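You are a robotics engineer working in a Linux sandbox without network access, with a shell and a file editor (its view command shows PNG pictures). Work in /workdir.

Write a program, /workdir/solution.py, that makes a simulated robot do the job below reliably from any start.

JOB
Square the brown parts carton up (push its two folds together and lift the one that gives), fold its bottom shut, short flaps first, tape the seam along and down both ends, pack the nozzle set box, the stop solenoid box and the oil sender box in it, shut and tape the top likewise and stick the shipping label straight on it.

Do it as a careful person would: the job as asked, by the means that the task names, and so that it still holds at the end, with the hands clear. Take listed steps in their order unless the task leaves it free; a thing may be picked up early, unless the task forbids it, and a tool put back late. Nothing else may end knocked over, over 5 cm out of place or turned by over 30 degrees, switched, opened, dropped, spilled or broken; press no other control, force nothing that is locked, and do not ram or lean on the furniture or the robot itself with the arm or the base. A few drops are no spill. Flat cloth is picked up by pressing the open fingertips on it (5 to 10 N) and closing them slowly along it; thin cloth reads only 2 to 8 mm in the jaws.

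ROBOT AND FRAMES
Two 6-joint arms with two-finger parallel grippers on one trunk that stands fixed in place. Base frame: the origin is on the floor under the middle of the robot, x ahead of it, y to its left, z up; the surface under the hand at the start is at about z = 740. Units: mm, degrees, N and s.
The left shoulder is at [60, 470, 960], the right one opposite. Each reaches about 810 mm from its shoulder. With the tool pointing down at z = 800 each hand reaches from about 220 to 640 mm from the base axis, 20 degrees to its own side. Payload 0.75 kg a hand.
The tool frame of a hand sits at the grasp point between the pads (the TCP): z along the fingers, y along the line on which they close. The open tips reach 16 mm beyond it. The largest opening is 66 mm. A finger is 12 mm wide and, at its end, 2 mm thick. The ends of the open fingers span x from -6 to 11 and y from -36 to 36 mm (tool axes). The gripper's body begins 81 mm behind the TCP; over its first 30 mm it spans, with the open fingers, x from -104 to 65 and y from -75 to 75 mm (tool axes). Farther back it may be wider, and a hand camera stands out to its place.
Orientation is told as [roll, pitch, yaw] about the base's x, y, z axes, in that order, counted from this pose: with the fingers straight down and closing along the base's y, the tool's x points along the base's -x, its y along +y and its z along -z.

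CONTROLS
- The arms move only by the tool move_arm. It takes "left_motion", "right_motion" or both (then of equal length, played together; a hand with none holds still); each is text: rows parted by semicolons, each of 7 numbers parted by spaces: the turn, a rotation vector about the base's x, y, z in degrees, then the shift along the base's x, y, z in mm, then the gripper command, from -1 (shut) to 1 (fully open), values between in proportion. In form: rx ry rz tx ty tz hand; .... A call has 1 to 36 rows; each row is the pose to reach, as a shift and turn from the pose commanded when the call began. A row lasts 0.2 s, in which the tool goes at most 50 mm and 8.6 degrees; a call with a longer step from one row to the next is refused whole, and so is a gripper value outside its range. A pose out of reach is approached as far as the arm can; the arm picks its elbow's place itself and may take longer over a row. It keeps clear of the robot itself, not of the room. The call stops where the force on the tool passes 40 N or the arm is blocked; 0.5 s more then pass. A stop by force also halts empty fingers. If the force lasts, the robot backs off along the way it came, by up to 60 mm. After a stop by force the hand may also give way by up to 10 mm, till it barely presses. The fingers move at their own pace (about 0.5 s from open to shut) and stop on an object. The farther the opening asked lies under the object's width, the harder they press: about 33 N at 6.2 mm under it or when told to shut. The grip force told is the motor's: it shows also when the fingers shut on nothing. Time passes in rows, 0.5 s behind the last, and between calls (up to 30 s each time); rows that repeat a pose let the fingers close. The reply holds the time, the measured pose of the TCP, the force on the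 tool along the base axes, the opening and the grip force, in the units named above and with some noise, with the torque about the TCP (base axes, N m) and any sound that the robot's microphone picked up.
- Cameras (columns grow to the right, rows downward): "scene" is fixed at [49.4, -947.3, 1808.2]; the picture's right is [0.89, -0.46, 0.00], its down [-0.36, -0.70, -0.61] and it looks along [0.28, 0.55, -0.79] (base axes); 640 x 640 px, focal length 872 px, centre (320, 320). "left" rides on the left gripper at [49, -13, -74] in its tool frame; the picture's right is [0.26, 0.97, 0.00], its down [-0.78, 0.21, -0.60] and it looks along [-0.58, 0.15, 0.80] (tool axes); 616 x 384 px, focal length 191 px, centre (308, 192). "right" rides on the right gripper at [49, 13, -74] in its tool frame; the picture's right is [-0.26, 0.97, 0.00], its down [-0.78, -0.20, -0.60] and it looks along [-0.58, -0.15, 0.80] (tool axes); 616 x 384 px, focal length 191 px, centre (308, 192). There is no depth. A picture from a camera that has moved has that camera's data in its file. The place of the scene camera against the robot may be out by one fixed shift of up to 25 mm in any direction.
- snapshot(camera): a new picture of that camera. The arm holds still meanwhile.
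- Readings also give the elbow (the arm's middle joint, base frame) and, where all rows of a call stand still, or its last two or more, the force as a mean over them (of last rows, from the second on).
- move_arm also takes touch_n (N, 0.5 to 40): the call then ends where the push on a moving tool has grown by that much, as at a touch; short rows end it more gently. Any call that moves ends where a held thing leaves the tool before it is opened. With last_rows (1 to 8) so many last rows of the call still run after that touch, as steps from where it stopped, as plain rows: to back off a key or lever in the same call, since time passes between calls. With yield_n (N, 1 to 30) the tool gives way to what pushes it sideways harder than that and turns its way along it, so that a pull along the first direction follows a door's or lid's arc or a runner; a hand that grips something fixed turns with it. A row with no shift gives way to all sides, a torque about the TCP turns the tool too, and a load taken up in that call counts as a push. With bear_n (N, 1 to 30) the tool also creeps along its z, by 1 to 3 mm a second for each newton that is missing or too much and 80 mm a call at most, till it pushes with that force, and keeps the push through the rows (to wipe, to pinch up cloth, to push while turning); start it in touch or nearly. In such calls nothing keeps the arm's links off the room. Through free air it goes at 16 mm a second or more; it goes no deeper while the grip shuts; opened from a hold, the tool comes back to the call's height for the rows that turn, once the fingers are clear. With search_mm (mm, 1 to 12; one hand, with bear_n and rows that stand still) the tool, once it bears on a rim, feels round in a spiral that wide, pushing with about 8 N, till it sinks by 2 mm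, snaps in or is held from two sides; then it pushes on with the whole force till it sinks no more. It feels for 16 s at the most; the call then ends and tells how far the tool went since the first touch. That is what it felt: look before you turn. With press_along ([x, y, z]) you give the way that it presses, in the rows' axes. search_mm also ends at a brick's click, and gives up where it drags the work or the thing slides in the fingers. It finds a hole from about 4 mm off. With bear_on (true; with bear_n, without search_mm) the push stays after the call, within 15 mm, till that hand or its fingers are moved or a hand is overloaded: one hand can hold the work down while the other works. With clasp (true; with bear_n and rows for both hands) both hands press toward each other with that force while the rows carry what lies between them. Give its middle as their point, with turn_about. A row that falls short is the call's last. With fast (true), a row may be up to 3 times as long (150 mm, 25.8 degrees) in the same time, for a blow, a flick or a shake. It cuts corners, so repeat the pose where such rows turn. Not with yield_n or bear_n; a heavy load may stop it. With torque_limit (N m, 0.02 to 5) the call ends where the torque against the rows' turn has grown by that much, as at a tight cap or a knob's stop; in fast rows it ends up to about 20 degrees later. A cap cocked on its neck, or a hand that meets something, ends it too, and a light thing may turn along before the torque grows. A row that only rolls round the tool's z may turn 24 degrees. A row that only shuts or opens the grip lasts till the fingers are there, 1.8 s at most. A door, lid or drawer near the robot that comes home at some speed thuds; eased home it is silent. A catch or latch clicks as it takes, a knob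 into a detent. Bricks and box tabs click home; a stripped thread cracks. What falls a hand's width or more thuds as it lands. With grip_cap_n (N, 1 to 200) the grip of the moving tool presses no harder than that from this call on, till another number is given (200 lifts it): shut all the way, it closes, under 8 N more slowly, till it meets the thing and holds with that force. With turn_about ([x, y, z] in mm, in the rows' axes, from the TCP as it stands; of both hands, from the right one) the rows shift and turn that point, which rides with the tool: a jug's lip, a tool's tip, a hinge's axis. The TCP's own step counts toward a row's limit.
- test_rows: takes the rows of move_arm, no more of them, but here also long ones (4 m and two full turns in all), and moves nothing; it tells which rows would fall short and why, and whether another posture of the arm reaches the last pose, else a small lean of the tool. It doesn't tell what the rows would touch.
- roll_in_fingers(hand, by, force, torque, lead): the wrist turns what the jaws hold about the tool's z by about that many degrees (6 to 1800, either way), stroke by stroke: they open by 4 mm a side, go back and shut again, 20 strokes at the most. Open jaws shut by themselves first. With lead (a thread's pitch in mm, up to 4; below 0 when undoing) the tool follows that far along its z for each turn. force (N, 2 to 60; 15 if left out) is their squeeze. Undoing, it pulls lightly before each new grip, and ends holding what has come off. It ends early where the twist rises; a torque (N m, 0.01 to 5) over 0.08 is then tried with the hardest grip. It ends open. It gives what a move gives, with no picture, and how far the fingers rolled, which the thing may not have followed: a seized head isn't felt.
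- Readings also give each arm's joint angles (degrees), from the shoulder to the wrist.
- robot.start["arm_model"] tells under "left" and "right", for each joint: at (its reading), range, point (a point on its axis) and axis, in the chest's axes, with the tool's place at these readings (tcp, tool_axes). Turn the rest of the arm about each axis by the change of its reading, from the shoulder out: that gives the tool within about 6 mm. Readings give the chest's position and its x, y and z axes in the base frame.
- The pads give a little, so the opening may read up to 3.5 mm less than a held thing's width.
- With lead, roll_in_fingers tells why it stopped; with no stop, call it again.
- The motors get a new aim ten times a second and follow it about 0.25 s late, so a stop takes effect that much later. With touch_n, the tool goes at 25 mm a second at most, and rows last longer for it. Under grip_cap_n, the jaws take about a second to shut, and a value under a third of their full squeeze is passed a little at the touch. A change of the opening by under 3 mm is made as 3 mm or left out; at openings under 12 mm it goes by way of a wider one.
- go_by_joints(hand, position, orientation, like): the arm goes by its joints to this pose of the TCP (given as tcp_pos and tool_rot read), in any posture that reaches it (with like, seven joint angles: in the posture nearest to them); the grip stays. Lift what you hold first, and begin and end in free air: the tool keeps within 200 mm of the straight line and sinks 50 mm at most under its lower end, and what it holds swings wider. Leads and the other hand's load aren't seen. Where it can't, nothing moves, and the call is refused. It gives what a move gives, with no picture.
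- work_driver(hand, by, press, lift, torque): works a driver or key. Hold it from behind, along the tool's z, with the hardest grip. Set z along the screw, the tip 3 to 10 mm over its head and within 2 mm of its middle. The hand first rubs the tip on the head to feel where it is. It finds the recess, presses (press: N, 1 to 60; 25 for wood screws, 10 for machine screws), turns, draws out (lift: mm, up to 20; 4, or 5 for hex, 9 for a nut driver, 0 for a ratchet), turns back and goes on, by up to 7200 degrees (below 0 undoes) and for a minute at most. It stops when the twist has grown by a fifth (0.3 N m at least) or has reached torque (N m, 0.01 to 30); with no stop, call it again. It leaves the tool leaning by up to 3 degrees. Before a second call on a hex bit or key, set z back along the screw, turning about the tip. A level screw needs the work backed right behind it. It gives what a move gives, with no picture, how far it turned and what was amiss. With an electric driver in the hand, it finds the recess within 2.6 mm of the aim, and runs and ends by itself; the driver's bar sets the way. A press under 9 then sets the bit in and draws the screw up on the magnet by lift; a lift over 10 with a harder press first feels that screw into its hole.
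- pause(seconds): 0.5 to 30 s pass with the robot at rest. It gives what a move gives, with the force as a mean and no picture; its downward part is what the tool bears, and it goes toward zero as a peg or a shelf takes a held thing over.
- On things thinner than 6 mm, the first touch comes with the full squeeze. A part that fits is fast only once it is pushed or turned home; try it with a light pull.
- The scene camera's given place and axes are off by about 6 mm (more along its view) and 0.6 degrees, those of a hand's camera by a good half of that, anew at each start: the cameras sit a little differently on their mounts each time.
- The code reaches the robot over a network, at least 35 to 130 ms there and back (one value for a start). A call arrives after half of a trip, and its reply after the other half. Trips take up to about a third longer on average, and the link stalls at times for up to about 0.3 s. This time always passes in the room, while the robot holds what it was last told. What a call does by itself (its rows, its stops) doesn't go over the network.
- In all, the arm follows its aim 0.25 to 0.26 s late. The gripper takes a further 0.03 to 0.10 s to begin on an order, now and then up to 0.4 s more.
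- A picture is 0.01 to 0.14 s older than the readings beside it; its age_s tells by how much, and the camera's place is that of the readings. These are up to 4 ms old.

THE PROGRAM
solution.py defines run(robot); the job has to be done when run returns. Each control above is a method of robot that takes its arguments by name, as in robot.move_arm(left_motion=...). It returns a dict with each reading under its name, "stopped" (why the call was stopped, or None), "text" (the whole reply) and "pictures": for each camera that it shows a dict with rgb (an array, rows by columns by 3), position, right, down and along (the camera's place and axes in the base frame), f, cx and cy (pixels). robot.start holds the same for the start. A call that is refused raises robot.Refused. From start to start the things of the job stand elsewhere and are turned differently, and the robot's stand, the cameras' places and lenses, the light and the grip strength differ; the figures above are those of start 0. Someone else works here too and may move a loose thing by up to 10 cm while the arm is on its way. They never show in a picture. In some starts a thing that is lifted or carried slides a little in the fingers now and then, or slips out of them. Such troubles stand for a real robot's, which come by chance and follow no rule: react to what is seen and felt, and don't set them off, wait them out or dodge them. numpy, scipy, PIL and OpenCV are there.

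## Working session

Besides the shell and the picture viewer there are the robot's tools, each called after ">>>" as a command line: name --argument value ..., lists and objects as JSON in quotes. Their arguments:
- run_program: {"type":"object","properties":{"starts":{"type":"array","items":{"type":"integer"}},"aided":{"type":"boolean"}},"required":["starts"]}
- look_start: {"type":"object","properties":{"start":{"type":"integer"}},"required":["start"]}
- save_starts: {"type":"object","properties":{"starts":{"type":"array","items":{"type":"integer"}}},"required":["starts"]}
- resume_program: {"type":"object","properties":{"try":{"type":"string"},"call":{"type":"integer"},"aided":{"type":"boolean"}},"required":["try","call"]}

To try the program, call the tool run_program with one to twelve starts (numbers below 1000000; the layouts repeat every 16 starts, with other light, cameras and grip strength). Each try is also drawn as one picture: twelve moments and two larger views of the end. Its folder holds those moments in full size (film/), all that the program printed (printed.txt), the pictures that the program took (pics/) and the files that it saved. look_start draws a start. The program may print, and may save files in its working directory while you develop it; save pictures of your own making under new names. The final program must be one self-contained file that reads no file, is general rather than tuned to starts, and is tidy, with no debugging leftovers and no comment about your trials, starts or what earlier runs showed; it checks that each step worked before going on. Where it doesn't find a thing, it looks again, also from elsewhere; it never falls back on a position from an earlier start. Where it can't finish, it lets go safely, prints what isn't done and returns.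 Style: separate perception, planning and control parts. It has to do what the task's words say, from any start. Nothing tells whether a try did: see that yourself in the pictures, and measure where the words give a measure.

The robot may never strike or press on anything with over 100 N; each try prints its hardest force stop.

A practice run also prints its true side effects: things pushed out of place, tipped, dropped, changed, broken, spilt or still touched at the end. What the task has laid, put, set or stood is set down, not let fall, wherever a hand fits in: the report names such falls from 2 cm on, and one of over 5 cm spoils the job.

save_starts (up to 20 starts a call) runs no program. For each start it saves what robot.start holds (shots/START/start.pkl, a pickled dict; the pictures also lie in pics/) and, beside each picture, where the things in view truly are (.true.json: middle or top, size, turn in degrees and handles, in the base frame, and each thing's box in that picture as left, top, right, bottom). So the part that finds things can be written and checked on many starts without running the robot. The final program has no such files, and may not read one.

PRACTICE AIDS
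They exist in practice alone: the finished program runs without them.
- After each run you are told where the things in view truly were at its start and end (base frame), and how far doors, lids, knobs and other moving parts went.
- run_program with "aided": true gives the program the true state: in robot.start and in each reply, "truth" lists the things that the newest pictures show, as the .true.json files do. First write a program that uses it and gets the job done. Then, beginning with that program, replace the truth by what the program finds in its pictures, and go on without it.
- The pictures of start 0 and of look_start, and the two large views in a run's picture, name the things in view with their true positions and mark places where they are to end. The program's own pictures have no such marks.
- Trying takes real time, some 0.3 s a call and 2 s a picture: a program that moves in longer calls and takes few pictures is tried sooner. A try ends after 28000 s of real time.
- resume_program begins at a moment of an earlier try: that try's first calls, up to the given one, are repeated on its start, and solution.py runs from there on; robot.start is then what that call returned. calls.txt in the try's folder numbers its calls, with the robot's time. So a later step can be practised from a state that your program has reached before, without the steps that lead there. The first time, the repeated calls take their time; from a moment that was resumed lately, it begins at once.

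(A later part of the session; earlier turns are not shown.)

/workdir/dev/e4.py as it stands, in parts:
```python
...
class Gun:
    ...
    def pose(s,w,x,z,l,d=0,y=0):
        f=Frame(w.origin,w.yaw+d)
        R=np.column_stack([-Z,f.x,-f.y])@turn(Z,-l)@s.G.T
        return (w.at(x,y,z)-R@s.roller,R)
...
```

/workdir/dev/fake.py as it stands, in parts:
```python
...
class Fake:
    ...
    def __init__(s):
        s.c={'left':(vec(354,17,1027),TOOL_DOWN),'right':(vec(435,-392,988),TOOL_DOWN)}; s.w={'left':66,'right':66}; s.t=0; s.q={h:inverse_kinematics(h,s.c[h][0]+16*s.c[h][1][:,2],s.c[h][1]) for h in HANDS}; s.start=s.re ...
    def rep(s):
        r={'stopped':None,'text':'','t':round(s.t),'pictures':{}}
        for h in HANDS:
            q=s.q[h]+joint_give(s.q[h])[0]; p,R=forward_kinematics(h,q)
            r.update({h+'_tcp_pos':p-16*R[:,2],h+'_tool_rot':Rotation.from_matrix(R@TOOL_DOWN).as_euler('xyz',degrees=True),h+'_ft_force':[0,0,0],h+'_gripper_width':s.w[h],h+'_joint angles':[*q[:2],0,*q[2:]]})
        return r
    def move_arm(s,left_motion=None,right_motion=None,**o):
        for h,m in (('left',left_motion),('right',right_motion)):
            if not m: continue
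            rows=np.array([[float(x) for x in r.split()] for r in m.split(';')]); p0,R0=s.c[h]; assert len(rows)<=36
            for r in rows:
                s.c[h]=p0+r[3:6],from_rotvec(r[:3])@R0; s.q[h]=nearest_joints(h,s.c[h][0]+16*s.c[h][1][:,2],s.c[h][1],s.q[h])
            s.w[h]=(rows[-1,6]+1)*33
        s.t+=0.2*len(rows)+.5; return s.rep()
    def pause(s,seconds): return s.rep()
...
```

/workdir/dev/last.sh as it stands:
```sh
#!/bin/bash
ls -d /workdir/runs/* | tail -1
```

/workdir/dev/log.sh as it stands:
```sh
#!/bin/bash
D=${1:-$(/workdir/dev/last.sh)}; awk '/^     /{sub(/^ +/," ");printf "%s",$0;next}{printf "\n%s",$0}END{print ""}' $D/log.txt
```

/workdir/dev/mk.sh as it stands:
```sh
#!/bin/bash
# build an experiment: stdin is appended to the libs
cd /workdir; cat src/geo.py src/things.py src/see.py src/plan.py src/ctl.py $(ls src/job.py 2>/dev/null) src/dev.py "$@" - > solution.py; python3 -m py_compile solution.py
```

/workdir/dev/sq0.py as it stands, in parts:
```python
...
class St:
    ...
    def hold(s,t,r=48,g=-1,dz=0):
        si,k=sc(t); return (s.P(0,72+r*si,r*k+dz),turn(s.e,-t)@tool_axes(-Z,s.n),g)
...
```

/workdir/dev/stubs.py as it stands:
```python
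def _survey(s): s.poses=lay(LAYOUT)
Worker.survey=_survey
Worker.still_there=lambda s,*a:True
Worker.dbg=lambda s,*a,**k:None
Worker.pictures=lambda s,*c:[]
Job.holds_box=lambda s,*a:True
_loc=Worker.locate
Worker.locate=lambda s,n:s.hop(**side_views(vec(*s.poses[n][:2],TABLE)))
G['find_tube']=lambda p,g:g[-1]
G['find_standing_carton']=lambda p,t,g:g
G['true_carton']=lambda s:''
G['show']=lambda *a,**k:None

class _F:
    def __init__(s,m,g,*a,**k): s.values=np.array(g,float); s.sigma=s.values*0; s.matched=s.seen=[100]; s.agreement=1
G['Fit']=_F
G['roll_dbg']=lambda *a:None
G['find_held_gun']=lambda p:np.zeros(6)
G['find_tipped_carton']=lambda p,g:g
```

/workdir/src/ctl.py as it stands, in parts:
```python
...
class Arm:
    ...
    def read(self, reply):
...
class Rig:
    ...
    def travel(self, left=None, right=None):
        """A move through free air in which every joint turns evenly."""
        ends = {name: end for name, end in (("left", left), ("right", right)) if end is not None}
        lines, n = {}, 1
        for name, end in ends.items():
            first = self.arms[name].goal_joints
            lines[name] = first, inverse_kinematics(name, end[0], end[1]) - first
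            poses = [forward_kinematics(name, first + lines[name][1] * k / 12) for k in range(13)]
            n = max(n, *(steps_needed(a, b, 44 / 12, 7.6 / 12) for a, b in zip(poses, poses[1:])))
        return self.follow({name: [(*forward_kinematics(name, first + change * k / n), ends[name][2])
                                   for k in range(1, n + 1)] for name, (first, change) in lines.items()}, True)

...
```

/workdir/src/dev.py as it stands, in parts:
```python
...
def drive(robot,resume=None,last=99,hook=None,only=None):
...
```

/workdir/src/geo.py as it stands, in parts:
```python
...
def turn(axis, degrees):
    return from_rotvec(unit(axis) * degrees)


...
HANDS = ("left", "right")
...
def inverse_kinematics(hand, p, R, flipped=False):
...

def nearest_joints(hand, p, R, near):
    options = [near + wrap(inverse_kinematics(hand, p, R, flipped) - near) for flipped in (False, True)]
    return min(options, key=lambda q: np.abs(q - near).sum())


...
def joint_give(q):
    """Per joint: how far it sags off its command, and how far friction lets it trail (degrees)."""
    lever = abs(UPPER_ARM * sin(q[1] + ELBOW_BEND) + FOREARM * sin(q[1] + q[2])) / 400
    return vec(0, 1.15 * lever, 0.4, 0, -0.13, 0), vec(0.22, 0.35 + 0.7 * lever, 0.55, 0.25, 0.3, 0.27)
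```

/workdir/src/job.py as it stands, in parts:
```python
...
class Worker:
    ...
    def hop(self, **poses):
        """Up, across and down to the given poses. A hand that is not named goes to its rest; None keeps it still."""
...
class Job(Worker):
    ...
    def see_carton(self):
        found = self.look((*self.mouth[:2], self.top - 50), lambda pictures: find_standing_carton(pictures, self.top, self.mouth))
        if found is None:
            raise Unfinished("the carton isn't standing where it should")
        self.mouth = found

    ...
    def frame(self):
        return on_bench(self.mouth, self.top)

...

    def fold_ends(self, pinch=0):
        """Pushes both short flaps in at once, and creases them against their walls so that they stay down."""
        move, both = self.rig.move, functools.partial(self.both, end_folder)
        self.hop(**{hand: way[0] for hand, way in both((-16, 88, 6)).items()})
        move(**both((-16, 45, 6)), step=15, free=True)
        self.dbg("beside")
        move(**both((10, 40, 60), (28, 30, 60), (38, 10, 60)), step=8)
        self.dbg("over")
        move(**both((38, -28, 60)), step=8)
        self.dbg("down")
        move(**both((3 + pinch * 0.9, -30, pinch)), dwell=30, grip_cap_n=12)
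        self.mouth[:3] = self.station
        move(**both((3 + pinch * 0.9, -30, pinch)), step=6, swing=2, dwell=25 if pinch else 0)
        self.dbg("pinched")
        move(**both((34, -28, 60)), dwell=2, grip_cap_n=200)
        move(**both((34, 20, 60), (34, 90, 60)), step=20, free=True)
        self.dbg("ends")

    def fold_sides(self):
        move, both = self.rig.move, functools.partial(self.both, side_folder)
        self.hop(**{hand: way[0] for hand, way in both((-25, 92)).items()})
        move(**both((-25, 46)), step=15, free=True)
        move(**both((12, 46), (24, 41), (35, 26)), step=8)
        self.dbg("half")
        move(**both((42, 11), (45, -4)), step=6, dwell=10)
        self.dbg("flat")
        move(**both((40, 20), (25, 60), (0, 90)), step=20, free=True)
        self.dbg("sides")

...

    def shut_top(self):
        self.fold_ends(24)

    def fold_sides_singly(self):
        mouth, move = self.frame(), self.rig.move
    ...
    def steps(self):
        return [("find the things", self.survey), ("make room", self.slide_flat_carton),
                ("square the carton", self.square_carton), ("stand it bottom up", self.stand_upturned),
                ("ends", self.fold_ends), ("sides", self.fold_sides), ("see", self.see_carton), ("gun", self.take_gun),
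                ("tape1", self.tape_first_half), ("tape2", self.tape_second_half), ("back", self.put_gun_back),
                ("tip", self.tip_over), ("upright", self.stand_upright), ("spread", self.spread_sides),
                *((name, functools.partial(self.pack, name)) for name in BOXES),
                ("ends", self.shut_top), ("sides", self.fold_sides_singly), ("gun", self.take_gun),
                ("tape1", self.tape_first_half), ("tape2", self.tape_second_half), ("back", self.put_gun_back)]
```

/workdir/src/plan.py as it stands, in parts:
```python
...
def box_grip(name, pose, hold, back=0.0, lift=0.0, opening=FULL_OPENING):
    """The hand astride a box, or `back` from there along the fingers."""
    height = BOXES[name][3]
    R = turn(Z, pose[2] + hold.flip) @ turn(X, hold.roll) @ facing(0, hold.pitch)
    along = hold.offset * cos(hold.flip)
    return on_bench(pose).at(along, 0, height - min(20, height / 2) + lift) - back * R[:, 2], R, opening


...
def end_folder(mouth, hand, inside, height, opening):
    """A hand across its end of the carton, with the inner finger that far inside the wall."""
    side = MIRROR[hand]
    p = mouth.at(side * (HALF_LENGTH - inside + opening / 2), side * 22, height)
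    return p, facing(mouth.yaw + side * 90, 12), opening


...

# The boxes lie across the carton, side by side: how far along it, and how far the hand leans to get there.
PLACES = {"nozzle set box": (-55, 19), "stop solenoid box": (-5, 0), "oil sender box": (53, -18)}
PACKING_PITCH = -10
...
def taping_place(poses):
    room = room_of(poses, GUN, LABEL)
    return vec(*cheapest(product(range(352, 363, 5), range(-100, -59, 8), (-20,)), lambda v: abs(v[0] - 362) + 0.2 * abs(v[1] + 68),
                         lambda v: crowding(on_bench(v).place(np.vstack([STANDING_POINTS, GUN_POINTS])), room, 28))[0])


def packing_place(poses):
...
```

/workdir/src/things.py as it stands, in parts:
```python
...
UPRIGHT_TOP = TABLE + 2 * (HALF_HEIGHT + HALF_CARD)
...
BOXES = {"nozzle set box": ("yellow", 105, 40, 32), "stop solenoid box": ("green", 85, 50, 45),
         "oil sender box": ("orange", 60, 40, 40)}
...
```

```bash
cd /workdir; python3 - <<'E'
s=open('src/geo.py').read()
s=s.replace('''def nearest_joints(''','''def easy_joints(hand, p, R):
    """Of the wrist's two ways to a pose, the one in which the forearm is twisted less."""
    q = inverse_kinematics(hand, p, R)
    return inverse_kinematics(hand, p, R, True) if abs(q[3]) > 125 and q[4] < 45 else q


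def nearest_joints(''')
open('src/geo.py','w').write(s)
s=open('src/ctl.py').read()
s=s.replace("first, inverse_kinematics(name, end[0], end[1]) - first","first, easy_joints(name, end[0], end[1]) - first")
open('src/ctl.py','w').write(s)
s=open('dev/fake.py').read()
s=s.replace("s.start=s.rep()","s.a={h:s.q[h]+joint_give(s.q[h])[0] for h in HANDS}; s.start=s.rep()")
s=s.replace("q=s.q[h]+joint_give(s.q[h])[0]; p,R","q=s.a[h]; p,R")
s=s.replace("s.c[h][1],s.q[h])\n","s.c[h][1],s.q[h])\n                sag,tr=joint_give(s.q[h]); s.a[h]=np.clip(s.a[h],s.q[h]+sag-tr,s.q[h]+sag+tr)\n")
open('dev/fake.py','w').write(s)
E
dev/mk.sh <<'EOF'
def run(robot): drive(robot)
EOF
(python3 dev/fake.py 0 1 2 3 4 5 6 7 > /tmp/a & python3 dev/fake.py 8 9 10 11 12 13 14 15 > /tmp/b; wait; cat /tmp/a /tmp/b) 2>&1 | sed 's/places.*-20.\] \[350. -30. -20.\]//' | cut -c1-330
```

```text
0 | == ck23 @274 t=583 END | takes | 5 | places [362. -92. -20.] [336. -50. -10.] | IKWARN#0 left [ 58. 46. 27. 0. 108. 50.] 6 | IKWARN#68 left [ 67. 48. 26. 8. 97. -42.] 5 | IKWARN#69 left [ 66. 52. 14. 9. 104. -34.] 0 | IKWARN#73 left [ 52. 50. 26. 19. 91. 124.] 5 | nozzle (180, (-10), 0, ) 0 | stop solenoid (180, (-10), 0, ) 
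1 | == ck23 @286 t=607 END | takes | 6 |  | nozzle (180, (-10), 0, ) 0 | stop solenoid (0, (-10), 0, ) 0 | oil sender (180, (-10), -18, ) 112.4
2 | == ck23 @264 t=576 END | takes | 4 |  | nozzle (0, (-10), 9, ) 6.3 | stop solenoid (180, (-10), 9, ) 6.3 | oil sender (0, (-10), 0, ) 0
3 | == ck23 @252 t=560 END | takes | 3 |  | nozzle (0, (-10), 0, ) 0 | stop solenoid (0, (-10), 0, ) 0 | oil sender (0, (-10), 18, ) 18.5
4 | == ck23 @264 t=584 END | takes | 4 |  | IKWARN#0 left [ 57. 47. 25. 0. 109. 49.] 5 | nozzle (0, (-17), 0, ) 4.8 | stop solenoid (0, (-10), 0, ) 0 | oil sender (0, (-10), 0, ) 0
5 | == ck23 @274 t=590 END | takes | 5 |  | nozzle (180, (-10), 0, ) 0 | stop solenoid (180, (-17), -18, ) 47.6 | oil sender (0, (-10), 0, ) 0
6 | == ck23 @298 t=639 END | takes | 7 |  | nozzle (0, (-10), 0, ) 0 | stop solenoid (0, (-10), 0, ) 0 | oil sender (180, (-10), 18, ) 126 | IKWARN#204 left [ 50. -2. 121. 2. 16. -183.] 256 | IKWARN#205 left [ 19. -3. 126. 54. 55. -283.] 277 | IKWARN#206 left [ 19. 27. 132. 87. 42. -330.] 307 | IKWARN#207 left [ 19. 29. 132. 88.
7 | == ck23 @285 t=601 END | takes | 6 |  | IKWARN#0 left [ 57. 46. 27. 0. 108. 49.] 6 | nozzle (0, (-10), 0, ) 0 | stop solenoid (180, (-17), 0, ) 5.4 | oil sender (180, (-3), -9, ) 29.7
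8 | == ck23 @276 t=585 END | takes | 5 |  | nozzle (0, (-17), 0, ) 4.8 | stop solenoid (0, (-10), 0, ) 0 | oil sender (180, (-10), 0, ) 0
9 | == ck23 @275 t=592 END | takes | 5 |  | nozzle (180, (-10), -9, ) 6.3 | stop solenoid (180, (-10), 0, ) 0 | oil sender (180, (-17), 0, ) 112.5
10 | == ck23 @297 t=629 END | takes | 7 |  | nozzle (180, (-10), -9, ) 6.3 | stop solenoid (180, (-10), 0, ) 0 | oil sender (0, (-17), -9, ) 138.3
11 | == ck23 @285 t=604 END | takes | 6 |  | nozzle (0, (-10), 0, ) 0 | stop solenoid (0, (-10), 0, ) 0 | oil sender (180, (-10), 0, ) 0
12 | == ck23 @296 t=629 END | takes | 7 |  | nozzle (0, (-10), -9, ) 6.3 | stop solenoid (180, (-10), 0, ) 0 | oil sender (0, (-17), -9, ) 138.3
13 | == ck23 @262 t=577 END | takes | 4 |  | nozzle (0, (-10), 0, ) 0 | stop solenoid (180, (-10), 0, ) 0 | oil sender (180, (-10), 0, ) 0
14 | == ck23 @286 t=633 END | takes | 6 |  | IKWARN#0 left [ 57. 48. 25. -1. 109. 50.] 4 | nozzle (0, (-17), 0, ) 4.8 | stop solenoid (180, (-10), 0, ) 0 | oil sender (0, (-10), 0, ) 0
15 | == ck23 @286 t=608 END | takes | 6 | places [ 362. -100. -20.] [329. -50. -10.] | IKWARN#79 left [ 67. 50. 26. 8. 95. -42.] 5 | IKWARN#80 left [ 66. 53. 14. 9. 104. -33.] 0 | IKWARN#82 left [ 53. 52. 27. 18. 88. 124.] 6 | IKWARN#83 left [ 54. 54. 27. 18. 87. 124.] 6 | IKWARN#84 left [ 54. 55. 25. 18. 87. 125.] 4 | IKWARN#85
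```

```bash
cd /workdir; dev/mk.sh <<'EOF'
def hook(s): s.station, s.packing = taping_place(s.poses), packing_place(s.poses)
def run(robot): drive(robot,resume=('086_start2',11),hook=hook,last=18)
EOF
```

```text
(no output)
```

>>> resume_program --try "086_start2" --call 200 --aided true

```text
start 2: the program ran to its end; ended at 524 s after 165 calls; force stops 0; side effects: none; picture: runs/089_start2/film.png
truly, at the start (base frame, mm): brown parts carton middle [390.0, -63.0, 742.0], turned -94.0 degrees; nozzle set box middle [224.0, 260.0, 756.0], turned 66.0 degrees; brown parts carton inside top [346.0, -60.0, 813.0], turned -94.0 degrees; stop solenoid box middle [317.0, 104.0, 762.0], turned -113.0 degrees; oil sender box middle [335.0, 281.0, 760.0], turned -20.0 degrees; shipping label middle [449.0, 228.0, 815.0], turned -58.0 degrees; label feeder middle [477.0, 245.0, 777.0], turned -58.0 degrees; brown parts carton left bottom flap middle [310.0, -28.0, 748.0], turned to 0.0 degrees (shut 90.0, open 0.0); brown parts carton front bottom flap middle [304.0, -57.0, 742.0], turned to 0.0 degrees (shut 90.0, open 0.0); brown parts carton back bottom flap middle [294.0, -197.0, 751.0], turned to 0.0 degrees (shut 90.0, open 0.0); brown parts carton left wall middle [393.0, -33.0, 748.0], turned to 2.0 degrees (shut 90.0, open 0.0); brown parts carton back wall middle [381.0, -203.0, 751.0], turned to 178.0 degrees (shut 90.0, open 0.0); brown parts carton left top flap middle [475.0, -39.0, 748.0], turned to 0.0 degrees (shut 90.0, open 0.0); brown parts carton front top flap middle [477.0, -70.0, 742.0], turned to 0.0 degrees (shut 90.0, open 0.0); brown parts carton back top flap middle [467.0, -209.0, 751.0], turned to 0.0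 degrees (shut 90.0, open 0.0)
truly, at the end (base frame, mm): brown parts carton middle [364.0, -54.0, 792.0], turned -20.0 degrees; nozzle set box middle [288.0, -95.0, 763.0], turned 71.0 degrees; brown parts carton inside top [340.0, -121.0, 748.0], turned -20.0 degrees; stop solenoid box middle [339.0, -113.0, 766.0], turned -108.0 degrees; oil sender box middle [404.0, -136.0, 767.0], turned -112.0 degrees; shipping label middle [449.0, 228.0, 815.0], turned -58.0 degrees; brown parts carton back top flap middle [309.0, -220.0, 860.0], turned to -62.4 degrees (shut 90.0, open 0.0); brown parts carton front top flap middle [366.0, -49.0, 878.0], turned to -8.5 degrees (shut 90.0, open 0.0); brown parts carton left top flap middle [280.0, -99.0, 843.0], turned to 83.8 degrees (shut 90.0, open 0.0); brown parts carton back wall middle [320.0, -190.0, 792.0], turned to 91.9 degrees (shut 90.0, open 0.0); brown parts carton right top flap middle [404.0, -145.0, 844.0], turned to 81.7 degrees (shut 90.0, open 0.0); brown parts carton left wall middle [246.0, -88.0, 792.0], turned to 88.1 degrees (shut 90.0, open 0.0); brown parts carton right wall middle [438.0, -156.0, 792.0], turned to 88.1 degrees (shut 90.0, open 0.0); brown parts carton left bottom flap middle [280.0, -99.0, 745.0], turned to 89.7 degrees (shut 90.0, open 0.0); brown parts carton right bottom flap middle [404.0, -145.0, 745.0], turned to 89.7 degrees (shut 90.0, open 0.0); label feeder middle [477.0, 245.0, 777.0], turned -58.0 degrees
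truly, parts that move: brown parts carton left bottom flap turns from 90 (shut) to 0 (open) degrees: 0 at the start, 0 to 93.6 on the way, 89.7 at the end; brown parts carton front bottom flap turns from 90 (shut) to 0 (open) degrees: 0 at the start, 0 to 90.5 on the way, 90 at the end; brown parts carton back bottom flap turns from 90 (shut) to 0 (open) degrees: 0 at the start, 0 to 90.3 on the way, 90 at the end; brown parts carton left wall turns from 90 (shut) to 0 (open) degrees: 2 at the start, 2 to 88.2 on the way, 88.1 at the end; brown parts carton back wall turns from 90 (shut) to 0 (open) degrees: 178 at the start, 91.8 to 178 on the way, 91.9 at the end; brown parts carton left top flap turns from 90 (shut) to 0 (open) degrees: 0 at the start, 0 to 139.2 on the way, 83.8 at the end; brown parts carton front top flap turns from 90 (shut) to 0 (open) degrees: 0 at the start, -112.8 to 0.8 on the way, -8.5 at the end; brown parts carton back top flap turns from 90 (shut) to 0 (open) degrees: 0 at the start, -114.5 to 0.8 on the way, -62.4 at the end
```

```bash
cd /workdir; dev/log.sh
```

```text
== ck11 @200 t=281.0 tip
#207 clasped |l p345,24,886 e11,6,3 F-1,17,5 w0 |r p293,-118,884 e3,-5,1 F-8,-18,8 w0 CARTON(378,3,861)y159t90 bbf=90 fbf=90 lbf=94 lw=88 rbf=94
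#210 turned |l p390,8,900 e7,7,0 F-3,9,2 w0 |r p339,-136,898 e-1,-6,-1 F-6,-7,2 w0 CARTON(366,8,862)y145t90 bbf=90 fbf=90 lbf=93 lw=88 rbf=93
tipped [341.7 -57.9 -18.8] [346.8 -54.7 -21.1] 344,-59,-21 b=90 f=90 l=88 l=93 r=92
== ck12 @218 t=304.6 upright
#224 gripped |l p299,334,1012 e-1,1,-0 F4,-2,0 w66 |r p314,-42,946 e1,-0,-1 F0,5,-0 w2 CARTON(368,8,845)y-99t92 bbf=90 lbf=93 lw=88
#226 hanging |l p298,334,1012 e-1,2,-0 F2,-1,-0 w66 |r p446,-66,835 e-0,-0,-0 F2,0,2 w2 CARTON(372,30,800)y-22t90 bbf=90 fbf=90 lbf=92 rbf=91
#228 down |l p298,334,1012 e-1,2,-0 F1,-1,-1 w66 |r p446,-66,826 e1,-1,3 F-1,-2,4 w2 CARTON(373,31,792)y-23t90 bbf=90 fbf=90 lbf=92 rbf=91
#236 see_carton -> None carton 352,-32,-22,2,1,2,0 true 348,-36,-21 b=-0 f=1 l=1 l=88 r=-0
== ck13 @236 t=328.9 spread
#240 spread |l p393,72,829 e-2,-4,5 F-0,1,8 w50 |r p311,-138,828 e2,1,4 F-0,-3,8 w49 CARTON(373,32,792)y-22t90 bbf=90 btf=-114 fbf=90 ftf=-113 lw=88 rbf=91
#247 see_carton -> None carton 351,-29,-21,2,2,-59,-62 true 346,-35,-21 b=-62 f=-62 l=1 l=88 r=-0
== ck14 @247 t=351.4 nozzle set box
#251 locate nozzle set box -> None 224,266,66 err 0,6,0
hold nozzle set box Hold(hand='left', flip=0, pitch=np.float64(-10.0), roll=9, offset=17.5) 6.3
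#255 still_there nozzle set box left -> True 224,265,66 err -0,5,-0
#260 take_box nozzle set box Hold(hand='left', flip=0, pitch=np.float64(-10.0), roll=9, offset=17.5) -> True w41
#268 in |l p304,8,783 e-2,1,-2 F1,-0,1 w41 |r p296,-401,1008 e-3,-2,-1 F1,0,-1 w66 CARTON(370,27,792)y-22t90 bbf=90 btf=-62 fbf=90 ftf=-73 lw=88 rbf=91
#270 set |l p304,7,767 e-2,1,2 F2,1,7 w41 |r p296,-401,1008 e-3,-2,-1 F2,0,-0 w66 CARTON(369,24,792)y-22t90 bbf=90 btf=-62 fbf=90 ftf=-86 lw=88 rbf=91
#277 see_carton -> None carton 348,-37,-21,2,-0,-59,-63 true 344,-44,-20 b=-62 f=-62 l=0 l=88 r=-0
  boxes nozz(-59,3,-82)y0t0
== ck15 @277 t=389.5 stop solenoid box
#281 locate stop solenoid box -> None 308,179,91 err 1,6,1
hold stop solenoid box Hold(hand='left', flip=0, pitch=np.float64(-10.0), roll=0, offset=14.166666666666666) 0.0
#285 still_there stop solenoid box left -> True 308,179,90 err 1,6,0
#290 take_box stop solenoid box Hold(hand='left', flip=0, pitch=np.float64(-10.0), roll=0, offset=14.166666666666666) -> True w50
#296 in |l p346,-21,792 e-2,1,5 F1,-2,-2 w50 |r p297,-405,1011 e-2,-1,-0 F2,0,-1 w66 CARTON(369,24,792)y-22t90 bbf=90 btf=-62 fbf=90 ftf=-62 lw=88 rbf=91
#298 set |l p348,-20,774 e-0,3,6 F1,2,3 w50 |r p297,-405,1011 e-2,-1,-0 F2,0,-0 w66 CARTON(368,20,792)y-22t90 bbf=90 btf=-62 fbf=90 ftf=-74 lw=88 rbf=91
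#305 see_carton -> None carton 347,-41,-21,2,-0,-60,-62 true 342,-47,-21 b=-62 f=-62 l=0 l=88 r=-0
  boxes nozz(-63,2,-82)y0t0 stop(-7,1,-78)y0t0
== ck16 @305 t=423.6 oil sender box
#309 locate oil sender box -> None 335,287,160 err 0,6,0
hold oil sender box Hold(hand='left', flip=0, pitch=np.float64(-10.0), roll=0, offset=10.0) 0.0
#313 still_there oil sender box left -> True 335,286,160 err -0,5,0
#317 take_box oil sender box Hold(hand='left', flip=0, pitch=np.float64(-10.0), roll=0, offset=10.0) -> True w39
#324 in |l p401,-50,789 e1,2,1 F0,-1,2 w39 |r p297,-402,1008 e-3,-2,-1 F1,-0,-0 w66 CARTON(368,20,792)y-22t90 bbf=90 btf=-62 fbf=90 ftf=-67 lw=88 rbf=91
#326 set |l p404,-51,778 e4,0,9 F0,0,7 w39 |r p297,-402,1008 e-3,-2,-1 F3,1,0 w66 CARTON(368,20,792)y-22t90 bbf=90 btf=-62 fbf=90 ftf=-77 lw=88 rbf=91
#333 see_carton -> None carton 344,-39,-22,1,-0,-60,-62 true 340,-45,-21 b=-62 f=-62 l=0 l=88 r=-1
  boxes nozz(-62,2,-82)y0t0 stop(-8,2,-78)y0t0 oil (61,0,-78)y-3t0
== ck17 @333 t=463.2 ends
#336 beside |l p223,-15,888 e-0,-0,-0 F1,-1,2 w5 |r p463,-62,890 e-0,-0,-0 F2,2,2 w5 CARTON(365,22,792)y-23t90 bbf=90 btf=-62 fbf=90 ftf=-62 lbf=90 lw=88 rbf=90
#338 over |l p247,-27,858 e-1,-2,4 F-4,9,4 w60 |r p444,-55,859 e4,-1,5 F3,-0,6 w60 CARTON(365,22,792)y-23t90 btf=-62 fbf=90 ftf=-62 lbf=90 ltf=72 lw=88 rbf=90 rtf=65
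#340 down |l p249,-27,821 e1,-2,5 F1,-1,6 w60 |r p441,-51,821 e2,3,5 F2,1,7 w60 CARTON(365,22,792)y-23t90 btf=-62 fbf=90 ftf=-62 lbf=90 ltf=121 lw=88 rbf=90 rtf=121
#343 pinched |l p270,-60,818 e-1,-1,4 F-6,8,4 w25 |r p455,-77,818 e2,1,3 F6,5,-0 w26 CARTON(382,-8,792)y-21t90 btf=-62 fbf=90 ftf=-62 lbf=90 ltf=139 lw=88 rbf=90 rtf=136
#346 ends |l p262,-57,936 e-0,-0,-0 F0,1,-2 w60 |r p465,-84,937 e-0,-0,-0 F-1,-1,-4 w60 CARTON(382,-8,792)y-21t90 btf=-62 fbf=90 ftf=-62 lbf=90 ltf=84 lw=88 rbf=90 rtf=82
== ck18 @347 t=488.3 sides
#351 holding |l p416,81,844 e-0,-1,-2 F2,0,2 w50 |r p381,-108,839 e1,-1,2 F2,3,3 w50 CARTON(382,-8,792)y-21t90 btf=-62 fbf=90 ftf=-62 lbf=90 ltf=84 lw=88 rbf=90 rtf=94
#353 up |l p398,19,891 e5,1,0 F-4,8,-1 w50 |r p380,-108,837 e0,-2,1 F0,1,4 w50 CARTON(382,-8,792)y-21t90 btf=-62 fbf=90 ftf=-14 lbf=90 ltf=84 lw=88 rbf=90 rtf=96
#355 left |l p377,-39,841 e6,4,1 F1,4,5 w50 |r p380,-109,836 e-0,-3,-0 F-2,-1,2 w50 CARTON(366,-52,792)y-20t90 btf=-62 fbf=90 ftf=-5 lbf=90 ltf=84 lw=88 rbf=90 rtf=98
#358 right |l p377,-41,841 e5,2,0 F2,6,8 w50 |r p352,-92,838 e-1,1,-3 F0,-3,2 w50 CARTON(365,-53,792)y-20t90 btf=-62 fbf=90 ftf=-6 lbf=90 ltf=89 lw=88 rbf=90 rtf=82
#365 see_carton -> None carton 345,-117,-19,65,46,-8,-48 true 342,-122,-18 b=-62 f=-8 l=84 l=88 r=82
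== ck19 @365 t=523.8 gun
```

```bash
cd /workdir; python3 - <<'E'
s=open('src/plan.py').read()
s=s.replace('''# The boxes lie across the carton, side by side: how far along it, and how far the hand leans to get there.
PLACES = {"nozzle set box": (-55, 19), "stop solenoid box": (-5, 0), "oil sender box": (53, -18)}''','''# The boxes lie side by side across the carton and leave its near end free, where a flap is to be creased.
# For each: how far along the carton, and how far the hand leans to get there.
PLACES = {"nozzle set box": (-29, 3), "stop solenoid box": (62, -21), "oil sender box": (17, 0)}''')
s=s.replace('''    height = BOXES[name][3]
    R = turn(Z, pose[2] + hold.flip)''','''    width, height = BOXES[name][2:]
    R = turn(Z, pose[2] + hold.flip)''').replace("height - min(20, height / 2) + lift","height - 0.4 * width + lift")
open('src/plan.py','w').write(s)
s=open('src/job.py').read()
a=s.index("    def fold_ends"); b=s.index("    def fold_sides(")
s=s[:a]+'''    def fold_ends(self):
        """Pushes both short flaps in at once and creases them against their walls; by those, sets the carton right."""
        move, both = self.rig.move, functools.partial(self.both, end_folder)
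        packed = self.top == UPRIGHT_TOP

        def pinches():
            return {hand: end_folder(self.frame(), hand, 3 + 0.9 * opening, -30, opening)
                    for hand, opening in zip(HANDS, (0, 29 * packed))}

        self.hop(**{hand: way[0] for hand, way in both((-16, 88, 6)).items()})
        move(**both((-16, 45, 6)), step=15, free=True)
        move(**both((10, 40, 60), (28, 30, 60), (38, 10, 60), (38, -28, 60)), step=8)
        move(**pinches(), step=5, dwell=10, grip_cap_n=15)
        self.mouth[:3] = self.station
        move(**pinches(), step=6, swing=2, dwell=30 if packed else 5)
        self.dbg("pinched")
        move(**both((34, -28, 60)), dwell=2, grip_cap_n=200)
        move(**both((34, 20, 60), (34, 90, 60)), step=20, free=True)
        self.mouth[3:5] = 90
        self.see_carton()

'''+s[b:]
s=s.replace('''    def shut_top(self):
        self.fold_ends(24)

''','').replace("self.shut_top)","self.fold_ends)")
open('src/job.py','w').write(s)
E
dev/mk.sh <<'EOF'
def run(robot): drive(robot,resume=('089_start2',14))
EOF
```

```text
(no output)
```

>>> resume_program --try "089_start2" --call 247 --aided true

```text
start 2: the program ran to its end; ended at 469 s after 94 calls; force stops 1, the hardest at 40 N; side effects: nozzle set box was let fall 2 cm into its place; picture: runs/090_start2/film.png
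truly, at the start (base frame, mm): brown parts carton middle [390.0, -63.0, 742.0], turned -94.0 degrees; nozzle set box middle [224.0, 260.0, 756.0], turned 66.0 degrees; brown parts carton inside top [346.0, -60.0, 813.0], turned -94.0 degrees; stop solenoid box middle [317.0, 104.0, 762.0], turned -113.0 degrees; oil sender box middle [335.0, 281.0, 760.0], turned -20.0 degrees; shipping label middle [449.0, 228.0, 815.0], turned -58.0 degrees; label feeder middle [477.0, 245.0, 777.0], turned -58.0 degrees; brown parts carton left bottom flap middle [310.0, -28.0, 748.0], turned to 0.0 degrees (shut 90.0, open 0.0); brown parts carton front bottom flap middle [304.0, -57.0, 742.0], turned to 0.0 degrees (shut 90.0, open 0.0); brown parts carton back bottom flap middle [294.0, -197.0, 751.0], turned to 0.0 degrees (shut 90.0, open 0.0); brown parts carton left wall middle [393.0, -33.0, 748.0], turned to 2.0 degrees (shut 90.0, open 0.0); brown parts carton back wall middle [381.0, -203.0, 751.0], turned to 178.0 degrees (shut 90.0, open 0.0); brown parts carton left top flap middle [475.0, -39.0, 748.0], turned to 0.0 degrees (shut 90.0, open 0.0); brown parts carton front top flap middle [477.0, -70.0, 742.0], turned to 0.0 degrees (shut 90.0, open 0.0); brown parts carton back top flap middle [467.0, -209.0, 751.0], turned to 0.0 degrees (shut 90.0, open 0.0)
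truly, at the end (base frame, mm): brown parts carton middle [368.0, 27.0, 792.0], turned -25.0 degrees; nozzle set box middle [334.0, -38.0, 760.0], turned 69.0 degrees; brown parts carton inside top [338.0, -38.0, 748.0], turned -25.0 degrees; stop solenoid box middle [402.0, -64.0, 770.0], turned -115.0 degrees; oil sender box middle [359.0, -50.0, 795.0], turned -115.0 degrees; shipping label middle [449.0, 228.0, 815.0], turned -58.0 degrees; brown parts carton back top flap middle [297.0, -134.0, 860.0], turned to -62.2 degrees (shut 90.0, open 0.0); brown parts carton right top flap middle [434.0, -83.0, 875.0], turned to -3.8 degrees (shut 90.0, open 0.0); brown parts carton left top flap middle [259.0, -1.0, 873.0], turned to 20.2 degrees (shut 90.0, open 0.0); brown parts carton front top flap middle [382.0, 55.0, 860.0], turned to -61.7 degrees (shut 90.0, open 0.0); brown parts carton back wall middle [311.0, -105.0, 792.0], turned to 91.8 degrees (shut 90.0, open 0.0); brown parts carton right wall middle [432.0, -83.0, 792.0], turned to 88.2 degrees (shut 90.0, open 0.0); brown parts carton left wall middle [247.0, 4.0, 792.0], turned to 88.2 degrees (shut 90.0, open 0.0); brown parts carton back bottom flap middle [326.0, -73.0, 742.0], turned to 90.0 degrees (shut 90.0, open 0.0); brown parts carton right bottom flap middle [399.0, -68.0, 746.0], turned to 89.9 degrees (shut 90.0, open 0.0); brown parts carton left bottom flap middle [280.0, -10.0, 746.0], turned to 90.8 degrees (shut 90.0, open 0.0)
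truly, parts that move: brown parts carton left bottom flap turns from 90 (shut) to 0 (open) degrees: 0 at the start, 0 to 93.6 on the way, 90.8 at the end; brown parts carton front bottom flap turns from 90 (shut) to 0 (open) degrees: 0 at the start, 0 to 90.5 on the way, 90.3 at the end; brown parts carton back bottom flap turns from 90 (shut) to 0 (open) degrees: 0 at the start, 0 to 90.3 on the way, 90 at the end; brown parts carton left wall turns from 90 (shut) to 0 (open) degrees: 2 at the start, 2 to 88.2 on the way, 88.2 at the end; brown parts carton back wall turns from 90 (shut) to 0 (open) degrees: 178 at the start, 91.8 to 178 on the way, 91.8 at the end; brown parts carton left top flap turns from 90 (shut) to 0 (open) degrees: 0 at the start, 0 to 52.9 on the way, 20.2 at the end; brown parts carton front top flap turns from 90 (shut) to 0 (open) degrees: 0 at the start, -112.8 to 0.8 on the way, -61.7 at the end; brown parts carton back top flap turns from 90 (shut) to 0 (open) degrees: 0 at the start, -114.5 to 0.8 on the way, -62.2 at the end
```

```bash
cd /workdir; dev/log.sh | grep -v "locate\|still_there\|^hold\|take_box" | sed 's/|r p29[0-9],-40[0-9],10[01][0-9] [^C]*//; s/bbf=90 //; s/fbf=90 //; s/[lr]bf=9[01] *//g'
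```

```text
== ck14 @247 t=351.6 nozzle set box
#267 in |l p337,-9,808 e6,-6,29 F10,-4,28 w41 CARTON(352,35,818)y-26t90 btf=-62 ftf=-74 lbf=92 ltf=50 lw=88 rtf=-11
#269 set |l p340,-12,807 e10,-9,47 F3,7,34 w41 CARTON(352,35,818)y-26t90 btf=-62 ftf=-77 lbf=92 ltf=53 lw=88 rtf=-16
#276 see_carton -> None carton 342,-32,-24,-2,25,-60,-61 true 338,-38,-24 b=-62 f=-62 l=20 l=88 r=-4
  boxes nozz(-10,-5,-84)y3t0
== ck15 @276 t=387.8 stop solenoid box
#297 in |l p402,-44,799 e-2,1,3 F1,0,-0 w50 |r p298,-397,1012 e-2,-2,0 F2,1,0 w66 CARTON(367,28,792)y-25t90 btf=-62 ftf=-62 lbf=92 ltf=20 rtf=-4
#299 set |l p404,-46,788 e-0,-1,11 F-1,2,6 w50 |r p298,-397,1012 e-3,-1,0 F1,1,-1 w66 CARTON(367,28,792)y-25t90 btf=-62 ftf=-73 lbf=92 lw=88 rtf=-4
#306 see_carton -> None carton 342,-32,-24,-2,54,-59,-61 true 338,-38,-24 b=-62 f=-62 l=20 l=88 r=-4
  boxes nozz(-10,-5,-84)y3t0 stop(66,-4,-74)y0t0
== ck16 @306 t=422.3 oil sender box
#328 in |l p362,-33,801 e0,-3,15 F-0,4,21 w39 CARTON(367,28,792)y-25t90 btf=-62 ftf=-62 ltf=20 lw=88 rtf=-4
#330 set |l p365,-38,800 e3,-7,33 F-3,7,27 w39 CARTON(368,27,792)y-25t90 btf=-62 ftf=-62 ltf=20 lw=88 rtf=-4
  STOP#332 stopped in row 2 (left hand): the force on the tool passed its limit a []
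  IKWARN#332 left [ 55.  52.  23.  12.  99. 127.] 3
  STOP#333 None ['left hand out of reach, approached as far as the arm can: row 10 (row 10: the arm is stretched; short by 6.0 mm and 0.0 degrees)']
  IKWARN#333 left [ 55.  52.  21.  12. 100. 120.] 2
  STOP#334 stopped in row 19 (left hand): the arm was blocked; the commanded pose []
  STOP#335 None ['left hand out of reach, approached as far as the arm can: row 1 (row 1: joint 3, 5 at its end (1 is at the shoulder); short by 31.0 mm and 6.0 degrees)']
#338 see_carton -> None carton 344,-34,-24,-2,51,-60,-62 true 340,-39,-23 b=-62 f=-62 l=20 l=88 r=-4
  boxes nozz(-7,-8,-84)y3t0 stop(66,-3,-74)y0t0 oil (21,-8,-50)y0t7
== ck17 @338 t=465.6 ends
  STOP#339 None ['left hand out of reach, approached as far as the arm can: row 1 (row 1: joint 3, 5 at its end (1 is at the shoulder); short by 13.0 mm and 5.0 degrees)']
  IKWARN#339 left [ 55.  38.  25.  11. 113.  -7.] 5
  STOP#340 None ['left hand out of reach, approached as far as the arm can: row 1 (row 1: joint 3, 5 at its end (1 is at the shoulder); short by 14.0 mm and 6.0 degrees)']
  STOP#341 None ['left hand out of reach, approached as far as the arm can: row 1 (row 1: joint 3, 5 at its end (1 is at the shoulder); short by 17.0 mm and 6.0 degrees)']
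UNFINISHED something is in the way of the hands
```

```bash
cd /workdir; ls; ls src dev; wc -l src/*.py dev/*.py; ls runs | tail -5
```

```text
__pycache__
dev
pics
runs
shots
solution.py
src
start0
dev:
ctl0.py
e1.py
e2.py
e3.py
e4.py
e5.py
e6.py
e7.py
fake.py
gun0.py
kin.py
last.sh
lay.json
layouts.py
lib0.py
log.sh
mk.sh
mont.py
rect.py
sq0.py
stubs.py
vis.py

src:
ctl.py
dev.py
geo.py
job.py
plan.py
see.py
things.py
   173 src/ctl.py
   113 src/dev.py
   149 src/geo.py
   489 src/job.py
   449 src/plan.py
   490 src/see.py
   156 src/things.py
    93 dev/ctl0.py
     5 dev/e1.py
    21 dev/e2.py
     6 dev/e3.py
    46 dev/e4.py
     6 dev/e5.py
     5 dev/e6.py
    39 dev/e7.py
    33 dev/fake.py
    14 dev/gun0.py
    93 dev/kin.py
    26 dev/layouts.py
    30 dev/lib0.py
    15 dev/mont.py
    21 dev/rect.py
    53 dev/sq0.py
    19 dev/stubs.py
    40 dev/vis.py
  2584 total
086_start2
087_start2
088_start2
089_start2
090_start2
```

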